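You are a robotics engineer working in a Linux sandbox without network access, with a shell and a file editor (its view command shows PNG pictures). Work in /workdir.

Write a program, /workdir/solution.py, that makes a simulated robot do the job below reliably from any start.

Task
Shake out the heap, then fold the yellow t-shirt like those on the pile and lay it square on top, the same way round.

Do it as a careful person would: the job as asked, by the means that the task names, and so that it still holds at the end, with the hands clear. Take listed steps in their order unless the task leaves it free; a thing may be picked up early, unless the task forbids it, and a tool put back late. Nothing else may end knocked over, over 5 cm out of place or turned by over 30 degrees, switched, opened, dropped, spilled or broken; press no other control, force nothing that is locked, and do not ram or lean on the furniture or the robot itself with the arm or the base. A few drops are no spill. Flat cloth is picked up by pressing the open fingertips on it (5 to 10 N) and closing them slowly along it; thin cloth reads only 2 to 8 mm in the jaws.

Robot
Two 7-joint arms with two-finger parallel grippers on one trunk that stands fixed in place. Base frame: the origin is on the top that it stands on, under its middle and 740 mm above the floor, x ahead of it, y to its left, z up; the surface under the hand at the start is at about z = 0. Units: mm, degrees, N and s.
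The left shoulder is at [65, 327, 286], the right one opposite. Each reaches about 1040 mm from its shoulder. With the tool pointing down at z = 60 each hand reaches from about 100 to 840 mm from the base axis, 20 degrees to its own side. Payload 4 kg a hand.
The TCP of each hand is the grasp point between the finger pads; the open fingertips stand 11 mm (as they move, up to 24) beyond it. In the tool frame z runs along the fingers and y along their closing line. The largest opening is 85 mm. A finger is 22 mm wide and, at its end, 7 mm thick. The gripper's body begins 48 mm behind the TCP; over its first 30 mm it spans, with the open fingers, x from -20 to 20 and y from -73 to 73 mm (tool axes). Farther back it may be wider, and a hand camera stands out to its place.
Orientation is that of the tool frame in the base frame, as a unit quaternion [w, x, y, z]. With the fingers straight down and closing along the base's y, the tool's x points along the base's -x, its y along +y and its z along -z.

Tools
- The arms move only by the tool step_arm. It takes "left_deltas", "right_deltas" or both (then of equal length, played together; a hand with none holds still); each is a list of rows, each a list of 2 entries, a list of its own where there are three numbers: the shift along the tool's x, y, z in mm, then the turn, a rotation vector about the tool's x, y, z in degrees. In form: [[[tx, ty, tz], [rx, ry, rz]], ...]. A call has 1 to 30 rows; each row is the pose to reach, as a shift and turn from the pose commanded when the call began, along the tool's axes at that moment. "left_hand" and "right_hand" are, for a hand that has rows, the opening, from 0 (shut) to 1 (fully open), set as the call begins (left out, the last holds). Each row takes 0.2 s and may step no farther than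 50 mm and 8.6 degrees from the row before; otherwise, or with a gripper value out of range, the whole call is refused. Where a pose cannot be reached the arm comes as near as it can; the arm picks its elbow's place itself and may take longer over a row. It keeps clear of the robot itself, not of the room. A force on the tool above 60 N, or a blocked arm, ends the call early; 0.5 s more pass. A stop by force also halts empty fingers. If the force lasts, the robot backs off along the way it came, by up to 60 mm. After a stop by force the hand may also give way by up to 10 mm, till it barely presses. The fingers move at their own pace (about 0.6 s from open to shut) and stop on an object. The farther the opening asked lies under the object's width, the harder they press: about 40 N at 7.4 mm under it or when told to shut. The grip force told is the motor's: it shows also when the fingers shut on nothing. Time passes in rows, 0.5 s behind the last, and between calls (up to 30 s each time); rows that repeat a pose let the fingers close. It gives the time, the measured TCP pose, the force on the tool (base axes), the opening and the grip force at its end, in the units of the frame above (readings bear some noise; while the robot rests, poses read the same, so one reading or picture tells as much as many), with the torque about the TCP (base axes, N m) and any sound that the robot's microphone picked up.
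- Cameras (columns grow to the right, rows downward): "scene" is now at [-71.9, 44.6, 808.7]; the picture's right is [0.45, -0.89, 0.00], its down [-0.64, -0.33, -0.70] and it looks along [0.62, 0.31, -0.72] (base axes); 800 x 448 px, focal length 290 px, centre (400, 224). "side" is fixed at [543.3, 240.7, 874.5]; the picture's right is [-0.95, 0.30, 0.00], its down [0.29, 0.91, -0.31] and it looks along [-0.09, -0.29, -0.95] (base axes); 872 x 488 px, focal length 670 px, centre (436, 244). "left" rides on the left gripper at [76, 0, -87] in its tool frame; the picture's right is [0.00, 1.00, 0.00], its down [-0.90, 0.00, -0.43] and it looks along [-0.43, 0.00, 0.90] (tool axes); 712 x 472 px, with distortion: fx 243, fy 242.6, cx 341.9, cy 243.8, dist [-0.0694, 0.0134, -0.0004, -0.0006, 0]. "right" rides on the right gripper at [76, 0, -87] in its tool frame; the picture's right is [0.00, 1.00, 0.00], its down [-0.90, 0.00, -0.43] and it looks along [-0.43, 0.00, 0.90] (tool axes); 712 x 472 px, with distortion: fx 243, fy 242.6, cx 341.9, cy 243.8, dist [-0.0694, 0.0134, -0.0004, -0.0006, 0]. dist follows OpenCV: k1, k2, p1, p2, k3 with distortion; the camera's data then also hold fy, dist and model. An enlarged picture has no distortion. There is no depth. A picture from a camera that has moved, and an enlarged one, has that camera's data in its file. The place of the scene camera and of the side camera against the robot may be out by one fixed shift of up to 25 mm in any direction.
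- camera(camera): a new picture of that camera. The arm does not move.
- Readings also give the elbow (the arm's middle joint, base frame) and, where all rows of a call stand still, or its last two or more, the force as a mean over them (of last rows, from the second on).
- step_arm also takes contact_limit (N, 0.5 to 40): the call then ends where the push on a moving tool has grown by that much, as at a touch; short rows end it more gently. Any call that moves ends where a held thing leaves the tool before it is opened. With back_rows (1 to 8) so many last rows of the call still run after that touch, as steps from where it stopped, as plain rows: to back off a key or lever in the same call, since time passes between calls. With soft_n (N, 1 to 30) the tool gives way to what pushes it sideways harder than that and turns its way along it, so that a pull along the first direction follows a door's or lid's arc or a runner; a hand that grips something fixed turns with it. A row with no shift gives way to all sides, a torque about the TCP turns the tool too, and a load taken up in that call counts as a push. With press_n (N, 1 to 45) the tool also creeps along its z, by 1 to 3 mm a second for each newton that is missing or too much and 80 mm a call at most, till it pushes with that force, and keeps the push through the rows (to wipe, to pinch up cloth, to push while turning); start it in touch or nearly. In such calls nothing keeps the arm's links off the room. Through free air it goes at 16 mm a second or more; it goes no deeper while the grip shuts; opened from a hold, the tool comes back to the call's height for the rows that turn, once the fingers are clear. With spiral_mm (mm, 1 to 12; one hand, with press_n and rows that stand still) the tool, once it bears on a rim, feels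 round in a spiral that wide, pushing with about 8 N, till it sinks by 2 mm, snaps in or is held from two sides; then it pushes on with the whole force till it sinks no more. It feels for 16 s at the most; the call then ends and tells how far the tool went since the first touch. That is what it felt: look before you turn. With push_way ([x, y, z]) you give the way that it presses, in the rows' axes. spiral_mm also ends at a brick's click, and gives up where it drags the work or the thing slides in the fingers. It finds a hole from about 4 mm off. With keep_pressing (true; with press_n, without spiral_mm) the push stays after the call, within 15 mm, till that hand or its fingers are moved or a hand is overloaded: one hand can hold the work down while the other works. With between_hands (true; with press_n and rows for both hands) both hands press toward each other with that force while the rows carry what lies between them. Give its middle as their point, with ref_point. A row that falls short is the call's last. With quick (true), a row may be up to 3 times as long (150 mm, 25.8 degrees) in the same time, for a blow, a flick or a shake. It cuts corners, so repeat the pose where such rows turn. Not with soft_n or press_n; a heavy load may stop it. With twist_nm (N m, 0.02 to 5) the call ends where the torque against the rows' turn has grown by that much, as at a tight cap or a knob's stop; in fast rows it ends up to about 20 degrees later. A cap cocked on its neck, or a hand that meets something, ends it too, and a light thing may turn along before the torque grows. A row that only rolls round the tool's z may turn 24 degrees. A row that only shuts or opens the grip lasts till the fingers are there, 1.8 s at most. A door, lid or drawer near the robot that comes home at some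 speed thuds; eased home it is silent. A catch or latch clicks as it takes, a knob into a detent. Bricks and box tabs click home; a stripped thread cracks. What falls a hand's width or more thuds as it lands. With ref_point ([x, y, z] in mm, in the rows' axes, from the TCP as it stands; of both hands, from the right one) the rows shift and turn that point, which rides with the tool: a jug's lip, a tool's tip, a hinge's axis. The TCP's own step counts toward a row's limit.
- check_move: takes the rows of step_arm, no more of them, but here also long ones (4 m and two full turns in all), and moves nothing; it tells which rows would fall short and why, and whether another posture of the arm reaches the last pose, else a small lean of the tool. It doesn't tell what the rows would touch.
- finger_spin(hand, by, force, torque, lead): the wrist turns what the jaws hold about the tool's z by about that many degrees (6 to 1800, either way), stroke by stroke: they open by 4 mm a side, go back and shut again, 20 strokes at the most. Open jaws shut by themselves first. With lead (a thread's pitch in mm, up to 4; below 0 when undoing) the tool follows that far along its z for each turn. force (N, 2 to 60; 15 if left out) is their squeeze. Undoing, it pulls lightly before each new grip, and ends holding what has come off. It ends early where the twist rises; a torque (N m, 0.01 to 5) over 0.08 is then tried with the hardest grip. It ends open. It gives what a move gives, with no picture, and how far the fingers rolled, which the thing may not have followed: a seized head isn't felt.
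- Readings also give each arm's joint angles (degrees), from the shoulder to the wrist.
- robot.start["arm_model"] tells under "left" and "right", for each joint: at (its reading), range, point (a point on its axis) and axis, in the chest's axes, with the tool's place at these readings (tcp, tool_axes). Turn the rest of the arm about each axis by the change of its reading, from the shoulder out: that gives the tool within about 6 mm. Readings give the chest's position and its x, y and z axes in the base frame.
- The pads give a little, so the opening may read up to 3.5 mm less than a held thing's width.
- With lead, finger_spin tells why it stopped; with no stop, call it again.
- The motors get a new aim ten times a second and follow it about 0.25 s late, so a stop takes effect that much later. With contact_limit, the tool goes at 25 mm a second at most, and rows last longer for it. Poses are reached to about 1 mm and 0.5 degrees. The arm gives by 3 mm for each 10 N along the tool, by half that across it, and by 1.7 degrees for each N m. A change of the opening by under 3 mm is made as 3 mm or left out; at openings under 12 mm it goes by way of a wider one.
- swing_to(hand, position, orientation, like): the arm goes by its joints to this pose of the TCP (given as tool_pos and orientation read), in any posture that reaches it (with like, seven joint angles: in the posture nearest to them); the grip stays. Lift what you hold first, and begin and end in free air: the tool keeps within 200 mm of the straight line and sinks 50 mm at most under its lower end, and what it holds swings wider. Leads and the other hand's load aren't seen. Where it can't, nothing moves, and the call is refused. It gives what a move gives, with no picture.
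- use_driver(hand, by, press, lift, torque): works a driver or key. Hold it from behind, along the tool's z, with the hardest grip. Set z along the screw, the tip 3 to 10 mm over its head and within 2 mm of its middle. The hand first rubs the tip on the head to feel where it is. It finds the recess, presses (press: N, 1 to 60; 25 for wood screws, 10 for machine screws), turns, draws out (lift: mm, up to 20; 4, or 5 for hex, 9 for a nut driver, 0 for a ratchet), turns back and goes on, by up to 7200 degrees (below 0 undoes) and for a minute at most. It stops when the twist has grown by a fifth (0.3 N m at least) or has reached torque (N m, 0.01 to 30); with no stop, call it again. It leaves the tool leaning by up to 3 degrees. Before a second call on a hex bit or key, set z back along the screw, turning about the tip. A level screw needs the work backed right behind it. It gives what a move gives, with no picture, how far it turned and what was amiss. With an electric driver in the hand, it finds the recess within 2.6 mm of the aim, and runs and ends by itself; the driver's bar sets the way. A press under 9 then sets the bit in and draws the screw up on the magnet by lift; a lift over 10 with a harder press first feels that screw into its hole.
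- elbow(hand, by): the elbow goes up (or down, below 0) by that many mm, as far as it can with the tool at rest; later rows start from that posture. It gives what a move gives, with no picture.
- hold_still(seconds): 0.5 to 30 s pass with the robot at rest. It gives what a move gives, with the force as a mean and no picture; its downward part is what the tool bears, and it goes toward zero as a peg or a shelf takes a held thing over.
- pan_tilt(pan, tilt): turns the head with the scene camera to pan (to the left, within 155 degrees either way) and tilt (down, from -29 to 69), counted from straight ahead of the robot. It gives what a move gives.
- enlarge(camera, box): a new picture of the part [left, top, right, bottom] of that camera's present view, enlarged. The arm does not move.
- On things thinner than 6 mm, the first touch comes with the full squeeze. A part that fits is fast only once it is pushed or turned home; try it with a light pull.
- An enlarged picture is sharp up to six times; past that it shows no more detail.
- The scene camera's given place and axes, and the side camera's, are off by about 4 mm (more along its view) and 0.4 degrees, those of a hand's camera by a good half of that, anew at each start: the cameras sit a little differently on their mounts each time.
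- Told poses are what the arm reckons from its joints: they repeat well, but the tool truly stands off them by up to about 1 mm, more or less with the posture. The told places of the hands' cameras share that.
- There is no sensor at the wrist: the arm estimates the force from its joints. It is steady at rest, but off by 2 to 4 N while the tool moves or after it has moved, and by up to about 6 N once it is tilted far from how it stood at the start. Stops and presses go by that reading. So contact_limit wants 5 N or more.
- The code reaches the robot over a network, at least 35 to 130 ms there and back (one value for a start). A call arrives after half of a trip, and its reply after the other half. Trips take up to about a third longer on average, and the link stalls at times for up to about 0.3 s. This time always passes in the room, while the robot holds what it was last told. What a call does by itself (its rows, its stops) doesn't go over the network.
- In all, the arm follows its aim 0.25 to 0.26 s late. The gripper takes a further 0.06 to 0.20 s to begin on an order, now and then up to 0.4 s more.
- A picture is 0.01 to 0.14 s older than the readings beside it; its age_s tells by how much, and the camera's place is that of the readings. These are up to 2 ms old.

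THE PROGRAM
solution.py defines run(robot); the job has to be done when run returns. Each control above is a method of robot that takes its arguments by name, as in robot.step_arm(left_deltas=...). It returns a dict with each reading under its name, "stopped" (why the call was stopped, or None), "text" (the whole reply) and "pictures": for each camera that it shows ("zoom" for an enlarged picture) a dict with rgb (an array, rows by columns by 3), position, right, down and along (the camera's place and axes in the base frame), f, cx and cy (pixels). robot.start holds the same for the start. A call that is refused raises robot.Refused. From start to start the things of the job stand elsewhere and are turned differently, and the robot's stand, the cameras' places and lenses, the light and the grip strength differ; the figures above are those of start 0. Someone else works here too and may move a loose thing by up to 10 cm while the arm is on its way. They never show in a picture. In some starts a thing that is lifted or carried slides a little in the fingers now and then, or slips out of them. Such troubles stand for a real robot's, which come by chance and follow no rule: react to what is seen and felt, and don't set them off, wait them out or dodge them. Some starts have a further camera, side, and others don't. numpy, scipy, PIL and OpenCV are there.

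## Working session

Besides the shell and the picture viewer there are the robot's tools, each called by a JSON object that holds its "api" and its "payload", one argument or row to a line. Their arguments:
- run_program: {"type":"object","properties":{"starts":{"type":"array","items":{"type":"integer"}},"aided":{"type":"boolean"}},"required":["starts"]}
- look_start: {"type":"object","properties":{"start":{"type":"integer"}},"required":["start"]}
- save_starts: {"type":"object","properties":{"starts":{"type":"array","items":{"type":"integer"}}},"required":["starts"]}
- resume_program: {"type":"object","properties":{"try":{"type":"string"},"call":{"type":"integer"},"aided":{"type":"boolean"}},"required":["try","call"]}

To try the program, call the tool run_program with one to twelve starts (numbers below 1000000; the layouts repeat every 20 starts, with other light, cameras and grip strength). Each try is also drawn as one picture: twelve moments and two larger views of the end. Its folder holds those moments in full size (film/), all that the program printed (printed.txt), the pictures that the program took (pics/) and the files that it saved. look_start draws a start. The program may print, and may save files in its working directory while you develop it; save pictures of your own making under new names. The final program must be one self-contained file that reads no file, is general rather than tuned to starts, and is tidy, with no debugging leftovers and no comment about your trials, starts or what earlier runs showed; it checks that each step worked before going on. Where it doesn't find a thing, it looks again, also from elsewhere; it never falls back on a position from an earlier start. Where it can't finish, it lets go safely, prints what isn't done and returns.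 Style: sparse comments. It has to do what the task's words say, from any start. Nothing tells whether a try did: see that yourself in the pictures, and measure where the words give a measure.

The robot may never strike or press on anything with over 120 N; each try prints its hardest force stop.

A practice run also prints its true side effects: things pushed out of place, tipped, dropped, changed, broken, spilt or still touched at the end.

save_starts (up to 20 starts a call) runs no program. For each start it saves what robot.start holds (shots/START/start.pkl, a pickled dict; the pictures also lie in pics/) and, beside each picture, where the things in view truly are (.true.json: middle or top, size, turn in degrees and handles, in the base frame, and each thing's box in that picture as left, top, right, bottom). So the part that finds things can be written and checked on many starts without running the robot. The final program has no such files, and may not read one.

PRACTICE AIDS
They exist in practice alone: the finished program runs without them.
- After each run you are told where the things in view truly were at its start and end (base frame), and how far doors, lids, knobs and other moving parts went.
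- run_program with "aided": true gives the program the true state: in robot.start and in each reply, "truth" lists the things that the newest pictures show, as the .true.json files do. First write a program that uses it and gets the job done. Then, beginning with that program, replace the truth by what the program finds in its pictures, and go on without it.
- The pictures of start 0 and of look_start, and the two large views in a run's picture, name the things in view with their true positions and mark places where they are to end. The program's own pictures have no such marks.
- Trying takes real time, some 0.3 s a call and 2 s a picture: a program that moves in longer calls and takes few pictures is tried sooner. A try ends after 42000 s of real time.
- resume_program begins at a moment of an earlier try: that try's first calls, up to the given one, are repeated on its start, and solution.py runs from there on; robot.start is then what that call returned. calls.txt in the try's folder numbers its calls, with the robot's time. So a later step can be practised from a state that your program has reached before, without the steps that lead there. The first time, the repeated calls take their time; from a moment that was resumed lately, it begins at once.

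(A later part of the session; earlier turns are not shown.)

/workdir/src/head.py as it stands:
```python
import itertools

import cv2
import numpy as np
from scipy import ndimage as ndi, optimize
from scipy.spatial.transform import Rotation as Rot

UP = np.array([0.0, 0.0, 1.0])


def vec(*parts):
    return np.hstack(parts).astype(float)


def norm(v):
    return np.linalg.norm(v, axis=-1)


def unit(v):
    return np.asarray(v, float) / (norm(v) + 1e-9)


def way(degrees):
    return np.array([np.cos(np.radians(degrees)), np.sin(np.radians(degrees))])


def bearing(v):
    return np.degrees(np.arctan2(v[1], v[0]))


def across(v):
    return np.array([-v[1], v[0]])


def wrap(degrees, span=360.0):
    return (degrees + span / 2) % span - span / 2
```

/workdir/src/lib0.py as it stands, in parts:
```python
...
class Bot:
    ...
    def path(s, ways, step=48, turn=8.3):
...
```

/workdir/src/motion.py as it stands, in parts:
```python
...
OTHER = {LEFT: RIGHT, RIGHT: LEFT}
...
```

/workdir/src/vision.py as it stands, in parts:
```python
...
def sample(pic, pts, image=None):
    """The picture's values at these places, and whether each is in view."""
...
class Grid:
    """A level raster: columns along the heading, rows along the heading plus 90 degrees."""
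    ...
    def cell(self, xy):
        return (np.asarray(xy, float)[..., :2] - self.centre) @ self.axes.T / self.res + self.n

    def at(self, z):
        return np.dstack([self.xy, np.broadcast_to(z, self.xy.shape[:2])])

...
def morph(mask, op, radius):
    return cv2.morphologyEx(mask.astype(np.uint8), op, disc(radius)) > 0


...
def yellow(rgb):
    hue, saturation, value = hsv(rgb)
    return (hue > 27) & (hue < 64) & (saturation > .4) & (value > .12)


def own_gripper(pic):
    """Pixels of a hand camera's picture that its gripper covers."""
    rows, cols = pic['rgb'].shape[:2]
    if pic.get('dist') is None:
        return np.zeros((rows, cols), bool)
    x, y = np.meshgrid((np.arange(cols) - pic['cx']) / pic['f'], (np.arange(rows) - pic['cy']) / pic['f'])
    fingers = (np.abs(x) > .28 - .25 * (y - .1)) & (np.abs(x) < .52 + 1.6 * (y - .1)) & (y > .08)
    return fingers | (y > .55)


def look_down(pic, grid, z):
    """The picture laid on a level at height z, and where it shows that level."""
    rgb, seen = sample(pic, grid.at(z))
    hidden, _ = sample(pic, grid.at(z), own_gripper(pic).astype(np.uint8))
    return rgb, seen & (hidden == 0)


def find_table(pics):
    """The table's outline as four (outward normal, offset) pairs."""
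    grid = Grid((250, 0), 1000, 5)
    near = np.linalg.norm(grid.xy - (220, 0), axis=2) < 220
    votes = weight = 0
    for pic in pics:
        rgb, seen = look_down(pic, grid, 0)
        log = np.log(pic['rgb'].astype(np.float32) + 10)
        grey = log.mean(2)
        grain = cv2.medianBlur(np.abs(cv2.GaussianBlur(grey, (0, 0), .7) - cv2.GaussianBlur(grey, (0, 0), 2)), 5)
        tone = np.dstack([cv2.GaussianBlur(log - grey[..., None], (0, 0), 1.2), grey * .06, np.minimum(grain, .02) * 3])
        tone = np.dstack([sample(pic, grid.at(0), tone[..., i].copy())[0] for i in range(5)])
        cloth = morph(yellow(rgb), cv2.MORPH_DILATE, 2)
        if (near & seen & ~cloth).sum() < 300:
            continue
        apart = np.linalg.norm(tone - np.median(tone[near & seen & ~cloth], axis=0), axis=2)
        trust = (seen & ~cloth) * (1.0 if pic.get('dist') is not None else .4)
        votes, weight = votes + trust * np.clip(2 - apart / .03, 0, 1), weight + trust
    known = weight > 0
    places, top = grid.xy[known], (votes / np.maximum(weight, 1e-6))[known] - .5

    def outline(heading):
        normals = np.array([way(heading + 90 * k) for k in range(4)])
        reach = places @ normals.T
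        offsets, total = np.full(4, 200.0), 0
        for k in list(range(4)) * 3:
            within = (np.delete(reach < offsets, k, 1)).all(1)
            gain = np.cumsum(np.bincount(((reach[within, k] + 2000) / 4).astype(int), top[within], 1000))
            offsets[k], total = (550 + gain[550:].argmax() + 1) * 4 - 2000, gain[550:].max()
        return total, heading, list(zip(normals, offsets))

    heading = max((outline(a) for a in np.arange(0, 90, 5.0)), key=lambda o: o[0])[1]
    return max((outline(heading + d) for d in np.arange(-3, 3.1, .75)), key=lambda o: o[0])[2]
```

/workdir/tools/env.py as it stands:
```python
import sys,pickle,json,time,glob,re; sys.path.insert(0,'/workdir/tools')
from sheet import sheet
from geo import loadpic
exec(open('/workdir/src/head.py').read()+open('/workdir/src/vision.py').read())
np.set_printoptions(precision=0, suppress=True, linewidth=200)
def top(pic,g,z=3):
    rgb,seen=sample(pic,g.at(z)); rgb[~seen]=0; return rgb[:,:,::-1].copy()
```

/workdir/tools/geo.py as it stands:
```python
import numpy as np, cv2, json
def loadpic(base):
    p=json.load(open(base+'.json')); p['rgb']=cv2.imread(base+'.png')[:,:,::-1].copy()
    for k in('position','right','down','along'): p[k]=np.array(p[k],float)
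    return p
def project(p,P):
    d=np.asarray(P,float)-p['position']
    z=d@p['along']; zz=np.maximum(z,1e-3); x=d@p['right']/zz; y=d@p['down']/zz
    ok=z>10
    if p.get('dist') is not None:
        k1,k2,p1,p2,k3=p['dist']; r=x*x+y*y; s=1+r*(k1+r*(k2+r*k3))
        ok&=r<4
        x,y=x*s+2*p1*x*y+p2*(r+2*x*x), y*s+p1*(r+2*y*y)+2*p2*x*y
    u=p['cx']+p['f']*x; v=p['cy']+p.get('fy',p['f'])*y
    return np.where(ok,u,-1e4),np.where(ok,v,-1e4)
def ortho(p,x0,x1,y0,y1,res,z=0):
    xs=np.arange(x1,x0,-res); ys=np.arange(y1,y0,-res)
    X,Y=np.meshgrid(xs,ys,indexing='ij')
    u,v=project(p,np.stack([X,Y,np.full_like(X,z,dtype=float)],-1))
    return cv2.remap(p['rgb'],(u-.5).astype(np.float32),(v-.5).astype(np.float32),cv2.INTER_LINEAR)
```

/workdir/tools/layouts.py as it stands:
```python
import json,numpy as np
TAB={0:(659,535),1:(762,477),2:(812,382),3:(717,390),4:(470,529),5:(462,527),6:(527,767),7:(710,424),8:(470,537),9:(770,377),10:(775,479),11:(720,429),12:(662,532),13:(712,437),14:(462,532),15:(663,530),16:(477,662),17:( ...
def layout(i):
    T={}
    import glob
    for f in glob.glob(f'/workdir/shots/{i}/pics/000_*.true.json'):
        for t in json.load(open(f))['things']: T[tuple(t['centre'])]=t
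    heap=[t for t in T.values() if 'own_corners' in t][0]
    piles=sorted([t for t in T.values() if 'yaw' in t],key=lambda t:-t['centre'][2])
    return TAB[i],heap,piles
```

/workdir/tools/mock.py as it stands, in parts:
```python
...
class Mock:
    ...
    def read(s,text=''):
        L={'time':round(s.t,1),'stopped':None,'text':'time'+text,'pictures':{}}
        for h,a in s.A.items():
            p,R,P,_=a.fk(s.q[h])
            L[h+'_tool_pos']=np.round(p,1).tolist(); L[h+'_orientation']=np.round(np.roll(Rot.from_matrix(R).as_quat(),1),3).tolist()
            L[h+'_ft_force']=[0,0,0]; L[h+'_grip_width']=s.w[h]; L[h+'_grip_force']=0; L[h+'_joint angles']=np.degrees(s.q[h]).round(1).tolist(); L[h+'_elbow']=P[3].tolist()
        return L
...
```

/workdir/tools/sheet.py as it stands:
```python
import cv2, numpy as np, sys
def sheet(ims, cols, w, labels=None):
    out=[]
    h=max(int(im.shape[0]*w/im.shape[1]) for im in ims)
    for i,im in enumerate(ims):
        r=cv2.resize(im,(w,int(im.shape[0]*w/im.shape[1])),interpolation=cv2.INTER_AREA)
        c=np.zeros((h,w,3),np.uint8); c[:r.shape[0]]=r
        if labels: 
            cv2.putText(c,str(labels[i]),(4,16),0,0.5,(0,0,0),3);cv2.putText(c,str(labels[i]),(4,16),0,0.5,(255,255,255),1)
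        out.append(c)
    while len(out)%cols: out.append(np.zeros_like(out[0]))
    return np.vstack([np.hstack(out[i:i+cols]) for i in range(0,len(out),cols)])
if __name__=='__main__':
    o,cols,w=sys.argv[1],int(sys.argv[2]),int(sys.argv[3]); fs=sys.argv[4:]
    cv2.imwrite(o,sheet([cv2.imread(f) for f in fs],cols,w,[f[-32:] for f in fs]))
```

View /workdir/v/a.png

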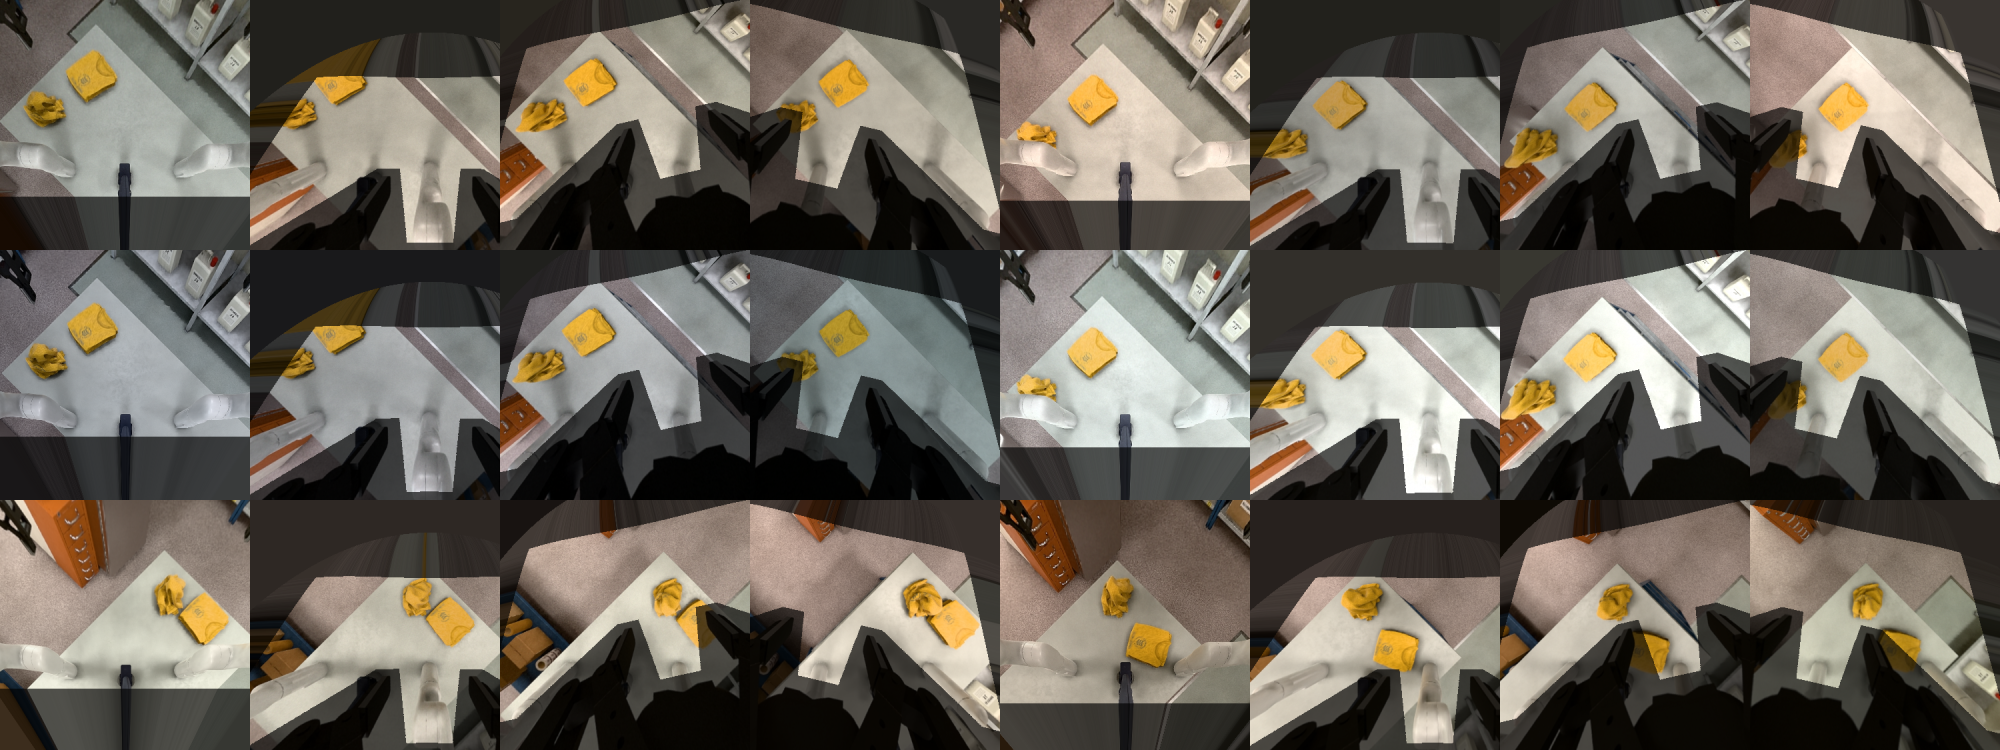

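```bash
cd /workdir && python - <<'E'
s=open('src/vision.py').read()
s=s[:s.index('def find_table')]
s+='''def find_table(pics):
    """The table's outline, as the outward normals of its four edges and their offsets."""
    grid = Grid((250, 0), 900, 4)
    near = norm(grid.xy - (220, 0)) < 220
    votes, slopes = [], []
    for pic in pics:
        rgb, seen = look_down(pic, grid, 0)
        seen &= ~morph(yellow(rgb), cv2.MORPH_DILATE, 4) & (norm(grid.xy - pic['position'][:2]) < 1.6 * pic['position'][2])
        if (near & seen).sum() < 300:
            continue
        log = np.log(pic['rgb'].astype(np.float32) + 10)
        grey = log.mean(2)
        grain = cv2.medianBlur(np.abs(cv2.GaussianBlur(grey, (0, 0), .7) - cv2.GaussianBlur(grey, (0, 0), 2)), 5)
        tone = np.dstack([cv2.GaussianBlur(log - grey[..., None], (0, 0), 1.2), grey * .1, np.minimum(grain, .02) * 3])
        tone = np.dstack([sample(pic, grid.at(0), tone[..., i].copy())[0] for i in range(5)])
        apart = norm(tone - np.median(tone[near & seen], axis=0))
        votes.append(np.where(seen, np.clip(2 - apart / .03, 0, 1), np.nan))
        if on_hand(pic):
            slopes.append((seen, np.gradient(ndi.gaussian_filter(tone[..., :4], (1, 1, 0)), axis=(1, 0))))
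    known = np.isfinite(votes).any(0)
    places, top = grid.xy[known], np.nanmean(np.array(votes)[:, known], 0) - .6

    def outline(heading):
        normals = np.array([way(heading + 90 * k) for k in range(4)])
        reach = places[::3] @ normals.T
        offsets, total = np.full(4, 200.0), 0
        for k in list(range(4)) * 3:
            within = np.delete(reach < offsets, k, 1).all(1)
            gain = np.cumsum(np.bincount(((reach[within, k] + 2000) / 4).astype(int), top[::3][within], 1000))
            offsets[k], total = (550 + gain[550:].argmax() + 1) * 4 - 2000, gain[550:].max()
        return total, heading, offsets

    def first_edge(heading, offsets, k):
        """The innermost straight step in tone that the hands' pictures share."""
        normals = np.array([way(heading + 90 * i) for i in range(4)])
        reach = grid.xy @ normals.T
        within = np.delete(reach < offsets - 20, k, 2).all(2) & (reach[..., k] > 200)
        steps = []
        for seen, (dx, dy) in slopes:
            line = (reach[within & seen, k] / 3).astype(int)
            slope = (dx * normals[k, 0] + dy * normals[k, 1])[within & seen]
            count = np.bincount(line, minlength=600)
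            steps.append(np.where(count > 25, norm(np.stack([np.bincount(line, s, 600) for s in slope.T], 1)) / (count + 1), np.nan))
        shared = np.isfinite(steps).sum(0) > 1
        step = np.zeros(600)
        step[shared] = np.exp(np.nanmean(np.log(np.array(steps)[:, shared] + 1e-4), 0))
        step[int(offsets[k] / 3) + 12:] = 0
        if step.max() < .003:
            return 0, offsets[k]
        first = np.argmax(step > max(.003, .5 * step.max()))
        return step.max(), (first + step[first:first + 6].argmax() + .5) * 3

    _, heading, offsets = max((outline(a) for a in np.arange(0, 90, 3.0)), key=lambda o: o[0])
    edges = {turn: np.array([first_edge(turn, offsets, k) for k in range(4)]) for turn in heading + np.arange(-3, 3.1, 1)}
    heading = max(edges, key=lambda turn: edges[turn][:, 0].sum())
    return np.array([way(heading + 90 * k) for k in range(4)]), edges[heading][:, 1]


'''
s=s.replace('''def own_gripper(pic):''','''def on_hand(pic):
    return pic.get('dist') is not None


def own_gripper(pic):''').replace("    if pic.get('dist') is None:\n        return np.zeros","    if not on_hand(pic):\n        return np.zeros")
open('src/vision.py','w').write(s)
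E
cat > tools/t_table.py <<'E'
exec(open('tools/env.py').read())
from layouts import *
for d in sorted(glob.glob('runs/00[56]_*')):
    fs=sorted(glob.glob(f'{d}/pics/*.png')); fs=[f for f in fs if '/000_' not in f]
    pics=[loadpic(f[:-4]) for f in fs]; i=int(d.split('start')[1])%20
    t=time.time(); N,o=find_table(pics)
    print(d,TAB[i],round(bearing(N[0]),1),o,'err',o[0]-TAB[i][0],o[3]-TAB[i][1],round(time.time()-t,1))
E
python tools/t_table.py
```

```text
runs/005_start0 (659, 535) 45.0 [658. 268. 664. 530.] err -0.5 -5.5 1.3
runs/005_start1 (762, 477) 45.0 [760. 316. 604. 478.] err -1.5 1.5 1.2
runs/005_start2 (812, 382) 45.0 [808. 418. 556. 382.] err -3.5 0.5 1.3
runs/005_start3 (717, 390) 45.0 [712. 422. 588. 380.] err -4.5 -10.5 1.2
runs/005_start4 (470, 529) 44.0 [464. 272. 720. 530.] err -6.5 0.5 1.2
runs/005_start5 (462, 527) 45.0 [464. 272. 692. 526.] err 1.5 -0.5 1.2
runs/005_start6 (527, 767) 45.0 [520. 696. 280. 760.] err -6.5 -6.5 1.3
runs/005_start7 (710, 424) 45.0 [706. 370. 552. 428.] err -3.5 3.5 1.3
runs/005_start8 (470, 537) 44.0 [466. 272. 708. 526.] err -3.5 -10.5 1.2
runs/005_start9 (770, 377) 45.0 [754. 422. 560. 380.] err -15.5 2.5 1.3
runs/006_start14 (462, 532) 45.0 [460. 272. 668. 526.] err -1.5 -5.5 1.2
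runs/006_start16 (477, 662) 45.0 [470. 684. 328. 658.] err -7.5 -3.5 1.3
runs/006_start18 (765, 382) 45.0 [706. 422. 596. 380.] err -58.5 -2.5 1.2
runs/006_start19 (815, 332) 45.0 [806. 466. 564. 332.] err -9.5 -0.5 1.3
runs/006_start26 (527, 767) 45.0 [520. 592. 286. 764.] err -6.5 -3.5 1.3
runs/006_start36 (477, 662) 45.0 [470. 680. 338. 664.] err -7.5 2.5 1.3
```

```bash
cd /workdir && sed -i 's/18:(765,382)/18:(708,382)/' tools/layouts.py && cat > src/room.py <<'E'
# ---------------------------------------------------------------- table and pile

class Frame:
    """Level axes, of either handedness."""

    def __init__(self, origin, x, y):
        self.origin, self.x, self.y, self.axes = origin, x, y, np.array([x, y])

    def __call__(self, x, y):
        return self.origin + x * self.x + y * self.y

    def local(self, xy):
        return (xy - self.origin) @ self.axes.T


class Pile:
    """A box whose frame has y toward the collar."""

    def __init__(self, x, y, heading, width, length, height):
        self.frame = Frame(vec(x, y), way(heading - 90), way(heading))
        self.size, self.height = vec(width, length), height

    def distance(self, xy):
        beyond = np.abs(self.frame.local(xy)) - self.size / 2
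        return norm(np.maximum(beyond, 0)) + np.minimum(beyond.max(-1), 0)

    def sight_gap(self, eye, xy, z=0.0):
        """How far the lines from the eye to these places at height z pass beside the pile."""
        levels = (eye[2] - np.linspace(8, self.height, 4)) / (eye[2] - z)
        return np.min([self.distance(eye[:2] + (xy - eye[:2]) * k) for k in levels], 0)


def solid(mask, radius):
    return morph(ndi.binary_fill_holes(morph(mask, cv2.MORPH_CLOSE, radius)), cv2.MORPH_OPEN, 1)


def ink(rgb, cloth, res):
    """How strongly each cell of the cloth is printed on."""
    inner = morph(cloth, cv2.MORPH_ERODE, 9 / res)
    if not inner.any():
        return np.zeros(cloth.shape)
    red, _, blue = np.moveaxis(rgb.astype(np.float32) + 5, -1, 0)
    return inner * np.clip(blue / red - np.median((blue / red)[inner]) - .12, 0, .2) / .2


def find_pile(pics, inside):
    """The folded pile: the squarest yellow thing on the table, with the print at the end away from its collar."""
    grid = Grid((350, 0), 800, 4)
    views = [look_down(pic, grid, 35) for pic in pics]
    shown = sum(seen * 1.0 for _, seen in views)
    cloth = sum((solid(yellow(rgb), 1) & seen) * 1.0 for rgb, seen in views) > .7 * shown
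    depth = ndi.distance_transform_edt(solid(cloth & (inside(grid.xy) > 0), 1)) * grid.res
    cores, count = ndi.label(depth > 65)
    best = (.8, None)
    for core in range(1, count + 1):
        blob = (ndi.distance_transform_edt(cores != core) * grid.res < 90) & (depth > 0)
        box = cv2.minAreaRect(grid.xy[morph(blob, cv2.MORPH_OPEN, 4)].astype(np.float32))
        best = max(best, (blob.sum() * grid.res ** 2 / np.prod(np.add(box[1], grid.res)), box), key=lambda b: b[0])
    if best[1] is None:
        return None
    centre, (length, width), heading = best[1]
    return fit_pile(pics, Pile(*centre, heading, width, length, 40))


def fit_pile(pics, guess):
    """Fits the box to its outline in the hands' pictures and turns it by its print."""
    grid = Grid(guess.frame.origin, 260, 2)
    rims, prints = [], []
    for pic in filter(on_hand, pics):
        rgb, seen = look_down(pic, grid, 0)
        cloth = solid(yellow(rgb), 2)
        rim = cloth & ~morph(cloth, cv2.MORPH_ERODE, 1) & morph(seen, cv2.MORPH_ERODE, 3)
        rim = grid.xy[rim][::3]
        rims.append((vec(pic['position']), rim[np.abs(guess.sight_gap(vec(pic['position']), rim)) < 25]))
        rgb, seen = look_down(pic, grid, guess.height)
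        prints.append(ink(rgb, (guess.distance(grid.xy) < -8) & seen, grid.res))
    if sum(len(rim) for _, rim in rims) < 100 or np.sum(prints) < 10:
        return None
    start = vec(guess.frame.origin, bearing(guess.frame.y), guess.size, guess.height)

    def misfit(p):
        return vec(*[Pile(*p).sight_gap(eye, rim) for eye, rim in rims], (p[5] - start[5]) * .5)

    x, y, heading, width, length, height = optimize.least_squares(misfit, start, loss='cauchy', f_scale=5, max_nfev=25).x
    away = vec(x, y) - np.average(grid.xy.reshape(-1, 2), 0, np.sum(prints, 0).ravel())
    quarter = int(np.round(wrap(bearing(away) - heading) / 90))
    return Pile(x, y, heading + 90 * quarter, *((length, width) if quarter % 2 else (width, length)), height)


def short(value, wanted):
    return (np.maximum(wanted - value, 0) / 10) ** 2


def crossing(line):
    """What it costs to have the left hand in this direction from the right one."""
    return short(-abs(wrap(bearing(line) - 90)), -50) * 2


class Room:
    """The free table, as maps of what it costs to put cloth or a hand at each place."""

    def __init__(self, table, arms):
        self.normals, self.offsets = table
        self.bases = {h: arms.shoulder[h][:2] for h in HANDS}
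        self.grid = Grid((300, 0), 1200, 5)

    def inside(self, xy):
        return (self.offsets - xy @ self.normals.T).min(-1)

    def put_pile(self, pile):
        self.pile, xy = pile, self.grid.xy
        edge, beside, mast = self.inside(xy), np.maximum(pile.distance(xy), -40), norm(xy)
        out = {h: norm(xy - self.bases[h]) for h in HANDS}
        posts = np.minimum(mast - 10, np.minimum(*out.values())) - 48
        roomy = .004 * (short(edge, 90) + short(beside, 110))
        self.maps = {'lie': .1 * short(edge, -10) + .04 * short(beside, 10) + .5 * short(posts, 0) + roomy,
                     'flat': short(edge, 8) + short(beside, 22) + short(posts, 15) + roomy}
        for h in HANDS:
            body = short(mast, 160) + short(out[OTHER[h]], 160) + short(out[h], 170)
            self.maps['high', h] = body + .03 * short(-out[h], -720)
            self.maps['low', h] = body + .05 * short(out[h], 260) + .05 * short(-out[h], -730) + .02 * short(beside, 30)
            self.maps['pinch', h] = (body + .08 * short(out[h], 270) + .08 * short(-out[h], -700) + short(-out[h], -820)
                                     + short(edge, 30) + short(beside, 48) + roomy)

    def cost(self, kind, xy):
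        column, row = np.clip(np.round(self.grid.cell(xy)).astype(int), 0, 2 * self.grid.n).T
        return self.maps[kind][row, column]

    def place(self, needs, facing, sides=(1, -1)):
        """The cheapest frame and its cost, for needs of (map, x, y, weight) and a cost of the axes' directions."""
        n, best = self.grid.n, (np.inf, None)
        for angle, side in itertools.product(np.arange(0, 360, 3.0), sides):
            x, y = side * across(way(angle)), way(angle)
            total = facing(x, y)
            if total > 40:
                continue
            for kind, a, b, weight in needs:
                column, row = n + np.round((a * x + b * y) / self.grid.res).astype(int)
                total = total + weight * self.maps[kind][row - 110:row + 111:2, column - 70:column + 91:2]
            row, column = np.unravel_index(total.argmin(), total.shape)
            if total.min() < best[0]:
                best = total.min(), Frame(self.grid.place((n - 70 + 2 * column, n - 110 + 2 * row)), x, y)
        return best

    def floor(self, xy):
        """The lowest safe height of the fingertips."""
        return np.interp(self.pile.distance(xy), [18, 30], [self.pile.height + 20, -30])


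E
cat > tools/env.py <<'E'
import sys,pickle,json,time,glob,re; sys.path.insert(0,'/workdir/tools')
from sheet import sheet
from geo import loadpic
import os
exec(''.join(open(f'/workdir/src/{f}.py').read() for f in ('head','vision','motion','room','shirt') if os.path.exists(f'/workdir/src/{f}.py')))
np.set_printoptions(precision=0, suppress=True, linewidth=200)
def top(pic,g,z=3):
    rgb,seen=sample(pic,g.at(z)); rgb[~seen]=0; return rgb[:,:,::-1].copy()
E
cat > tools/t_pile.py <<'E'
exec(open('tools/env.py').read())
from layouts import *
for d in sorted(glob.glob('runs/00[56]_*')):
    fs=sorted(glob.glob(f'{d}/pics/*.png')); fs=[f for f in fs if '/000_' not in f]
    pics=[loadpic(f[:-4]) for f in fs]; i=int(d.split('start')[1])%20
    N,o=np.array([way(45+90*k) for k in range(4)]),vec(TAB[i][0],800-TAB[i][1] if i not in(6,16) else 700,800-TAB[i][0] if i in(6,16) else 700,TAB[i][1])
    t=time.time(); p=find_pile(pics,lambda xy:(o-xy@N.T).min(-1)); T=layout(i)[2][0]
    if p is None: print(d,None); continue
    print(d,p.frame.local(vec(T['centre'][:2])),round(wrap(bearing(p.frame.y)-T['yaw']-90),1),p.size,round(p.height),round(time.time()-t,1))
E
python tools/t_pile.py
```

```text
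runs/005_start0 [1. 3.] -1.0 [199. 228.] 29 0.3
runs/005_start1 [-2.  5.] -1.6 [203. 230.] 27 0.3
runs/005_start2 [ 5. 15.] -1.1 [184. 210.] 63 0.3
runs/005_start3 [-2.  6.] -1.6 [196. 225.] 36 0.3
runs/005_start4 [-2. -0.] 178.0 [210. 246.] 8 0.3
runs/005_start5 [-2. -1.] 87.8 [234. 200.] 22 0.3
runs/005_start6 [-2.  2.] -0.6 [204. 231.] 27 0.3
runs/005_start7 [-1.  3.] -1.4 [204. 237.] 24 0.3
runs/005_start8 [2. 3.] 87.9 [231. 202.] 30 0.3
runs/005_start9 [3. 4.] -1.7 [200. 227.] 32 0.3
runs/006_start14 [1. 3.] -0.2 [201. 225.] 35 0.3
runs/006_start16 [-2.  4.] -1.8 [203. 227.] 28 0.3
runs/006_start18 [0. 7.] 0.6 [204. 234.] 30 0.3
runs/006_start19 [1. 7.] -1.3 [205. 232.] 27 0.3
runs/006_start26 [-2. -0.] -1.6 [196. 218.] 45 0.3
runs/006_start36 [-3.  4.] -2.1 [200. 223.] 36 0.3
```

```bash
cd /workdir && python - <<'E'
s=open('src/room.py').read()
a=s.index('def fit_pile'); b=s.index('def short(')
s=s[:a]+'''def fit_pile(pics, guess):
    """Takes the height from the print's parallax, the box from its outline, and the way round from the print's place."""
    grid = Grid(guess.frame.origin, 240, 2)
    rims, prints = [], []
    for pic in filter(on_hand, pics):
        eye = vec(pic['position'])
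        rgb, seen = look_down(pic, grid, guess.height)
        cloth = solid(yellow(rgb), 2)
        rim = grid.xy[cloth & ~morph(cloth, cv2.MORPH_ERODE, 1) & morph(seen, cv2.MORPH_ERODE, 3)][::3]
        rims.append((eye, rim[np.abs(guess.sight_gap(eye, rim, guess.height)) < 25]))
        top = guess.distance(grid.xy) < -5
        if (cloth & seen)[top].mean() > .85:
            prints.append((eye, cv2.GaussianBlur(ink(rgb, cloth & seen & top, grid.res), (0, 0), 1.5)))
    if not prints or sum(len(rim) for _, rim in rims) < 100 or max(p.sum() for _, p in prints) < 5:
        return None

    def printed(z):
        cells = [grid.cell(eye[:2] + (grid.xy - eye[:2]) * (eye[2] - guess.height) / (eye[2] - z)) for eye, _ in prints]
        return sum(cv2.remap(p, c.astype(np.float32), None, cv2.INTER_LINEAR) for (_, p), c in zip(prints, cells))

    def misfit(p):
        return vec(*[Pile(*p, height).sight_gap(eye, rim, guess.height) for eye, rim in rims])

    height = guess.height if len(prints) < 2 else max(np.arange(16, 90, 2.0), key=lambda z: (printed(z) ** 2).sum())
    start = vec(guess.frame.origin, bearing(guess.frame.y), guess.size)
    x, y, heading, width, length = optimize.least_squares(misfit, start, loss='cauchy', f_scale=5, max_nfev=25).x
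    away = vec(x, y) - np.average(grid.xy.reshape(-1, 2), 0, printed(height).ravel())
    quarter = int(np.round(wrap(bearing(away) - heading) / 90))
    return Pile(x, y, heading + 90 * quarter, *((length, width) if quarter % 2 else (width, length)), height)


'''+s[b:]
open('src/room.py','w').write(s)
E
python tools/t_pile.py
```

```text
runs/005_start0 [-1. -1.] -1.7 [205. 235.] 20 0.3
runs/005_start1 [-2.  6.] -2.0 [203. 229.] 28 0.3
runs/005_start2 [1. 9.] -1.9 [192. 223.] 40 0.2
runs/005_start3 [-2.  5.] -1.9 [196. 225.] 36 0.3
runs/005_start4 [-1.  1.] -1.9 [205. 232.] 24 0.3
runs/005_start5 [ 0. -1.] 87.8 [231. 200.] 26 0.3
runs/005_start6 [-2.  1.] -0.5 [204. 229.] 30 0.3
runs/005_start7 [1. 3.] -1.2 [204. 235.] 26 0.3
runs/005_start8 [-2.  1.] -1.3 [204. 234.] 28 0.3
runs/005_start9 [5. 7.] -1.0 [196. 222.] 40 0.2
runs/006_start14 [1. 2.] -0.4 [202. 231.] 30 0.3
runs/006_start16 [-2.  5.] -2.2 [206. 230.] 24 0.4
runs/006_start18 [-2.  3.] 1.9 [212. 244.] 16 0.3
runs/006_start19 [ 4. 11.] 0.1 [198. 225.] 40 0.2
runs/006_start26 [-2. -1.] -2.1 [194. 217.] 46 0.4
runs/006_start36 [-3.  4.] -1.8 [201. 225.] 34 0.4
```

```bash
cd /workdir && cat > /tmp/l.py <<'E'
exec(open('tools/env.py').read())
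from layouts import *
ims=[]
for d in ('005_start5','006_start18','005_start0'):
    T=layout(int(d.split('start')[1])%20)[2][0]
    for f in ('008_left','009_right','011_left','012_right'):
        p=loadpic(f'runs/{d}/pics/{f}')
        g=Grid(T['centre'],170,2,T['yaw']); rgb,seen=look_down(p,g,35); o=rgb[:,:,::-1].copy(); o[~seen]//=3
        k=ink(rgb,solid(yellow(rgb),2)&seen,2); o2=o.copy(); o2[...,0]=np.maximum(o[...,0],k*255); o2[...,2]=o[...,2]*(1-k)
        ims.append(np.hstack([o,o2]))
cv2.imwrite('v/a.png',sheet(ims,4,400))
E
python /tmp/l.py
```

```text
(no output)
```

View /workdir/v/a.png

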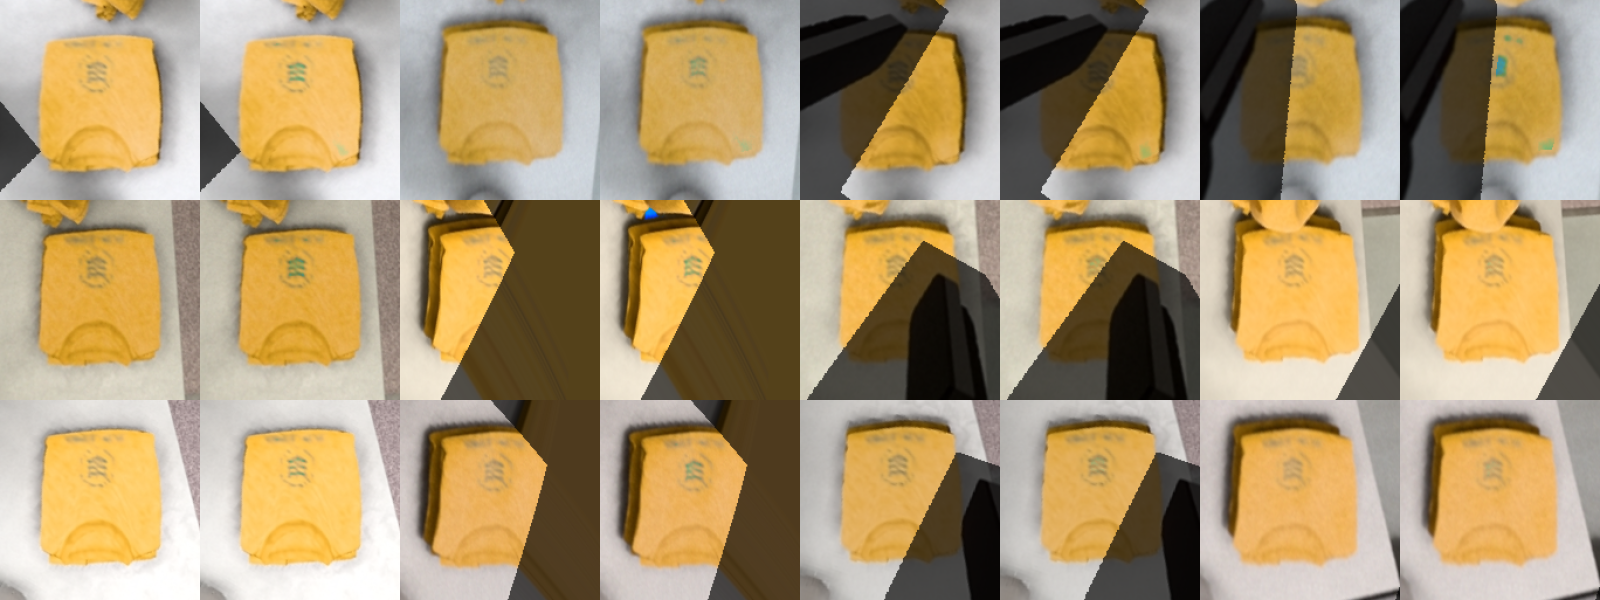

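```bash
cd /workdir && python - <<'E'
s=open('src/room.py').read()
a=s.index('def ink('); b=s.index('def find_pile(')
s=s[:a]+'''def ink(rgb, cloth, res):
    """How strongly each cell of the cloth is printed on: darker and greyer than the cloth around it."""
    usual = cv2.medianBlur(rgb, 2 * int(22 / res) + 1).astype(np.float32) + 5
    rgb = rgb.astype(np.float32) + 5
    greyer = rgb[..., 2] / rgb[..., 0] - usual[..., 2] / usual[..., 0]
    darker = 1 - rgb[..., 0] / usual[..., 0]
    return morph(cloth, cv2.MORPH_ERODE, 9 / res) * np.clip(np.minimum(greyer - .03, darker) / .1, 0, 1)


'''+s[b:]
s=s.replace('''    away = vec(x, y) - np.average(grid.xy.reshape(-1, 2), 0, printed(height).ravel())
''','''    away = vec(x, y) - grid.xy.reshape(-1, 2)[cv2.GaussianBlur(printed(height), (0, 0), 12).argmax()]
''').replace("cv2.GaussianBlur(ink(rgb, cloth & seen & top, grid.res), (0, 0), 1.5)","cv2.GaussianBlur(ink(rgb, cloth & seen & top, grid.res), (0, 0), 1.2)")
open('src/room.py','w').write(s)
E
python tools/t_pile.py
```

```text
runs/005_start0 [3. 5.] -1.4 [194. 222.] 36 0.3
runs/005_start1 [-0.  8.] -1.7 [199. 224.] 34 0.3
runs/005_start2 [1. 9.] -1.9 [192. 223.] 40 0.2
runs/005_start3 [-2.  6.] -1.8 [195. 223.] 38 0.3
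runs/005_start4 [-1.  1.] -1.9 [205. 232.] 24 0.3
runs/005_start5 [1. 0.] -2.2 [200. 231.] 26 0.3
runs/005_start6 [-2.  1.] -0.5 [204. 229.] 30 0.3
runs/005_start7 [1. 6.] -1.2 [201. 230.] 30 0.3
runs/005_start8 [-2.  1.] -1.3 [204. 234.] 28 0.3
runs/005_start9 [5. 7.] -1.0 [196. 222.] 40 0.2
runs/006_start14 [1. 2.] -0.4 [202. 231.] 30 0.3
runs/006_start16 [-1.  3.] -1.8 [203. 226.] 30 0.4
runs/006_start18 [1. 8.] 0.6 [202. 231.] 32 0.3
runs/006_start19 [ 4. 11.] 0.1 [198. 225.] 40 0.2
runs/006_start26 [-2. -1.] -2.1 [194. 217.] 46 0.3
runs/006_start36 [-2.  4.] -1.8 [200. 223.] 36 0.4
```

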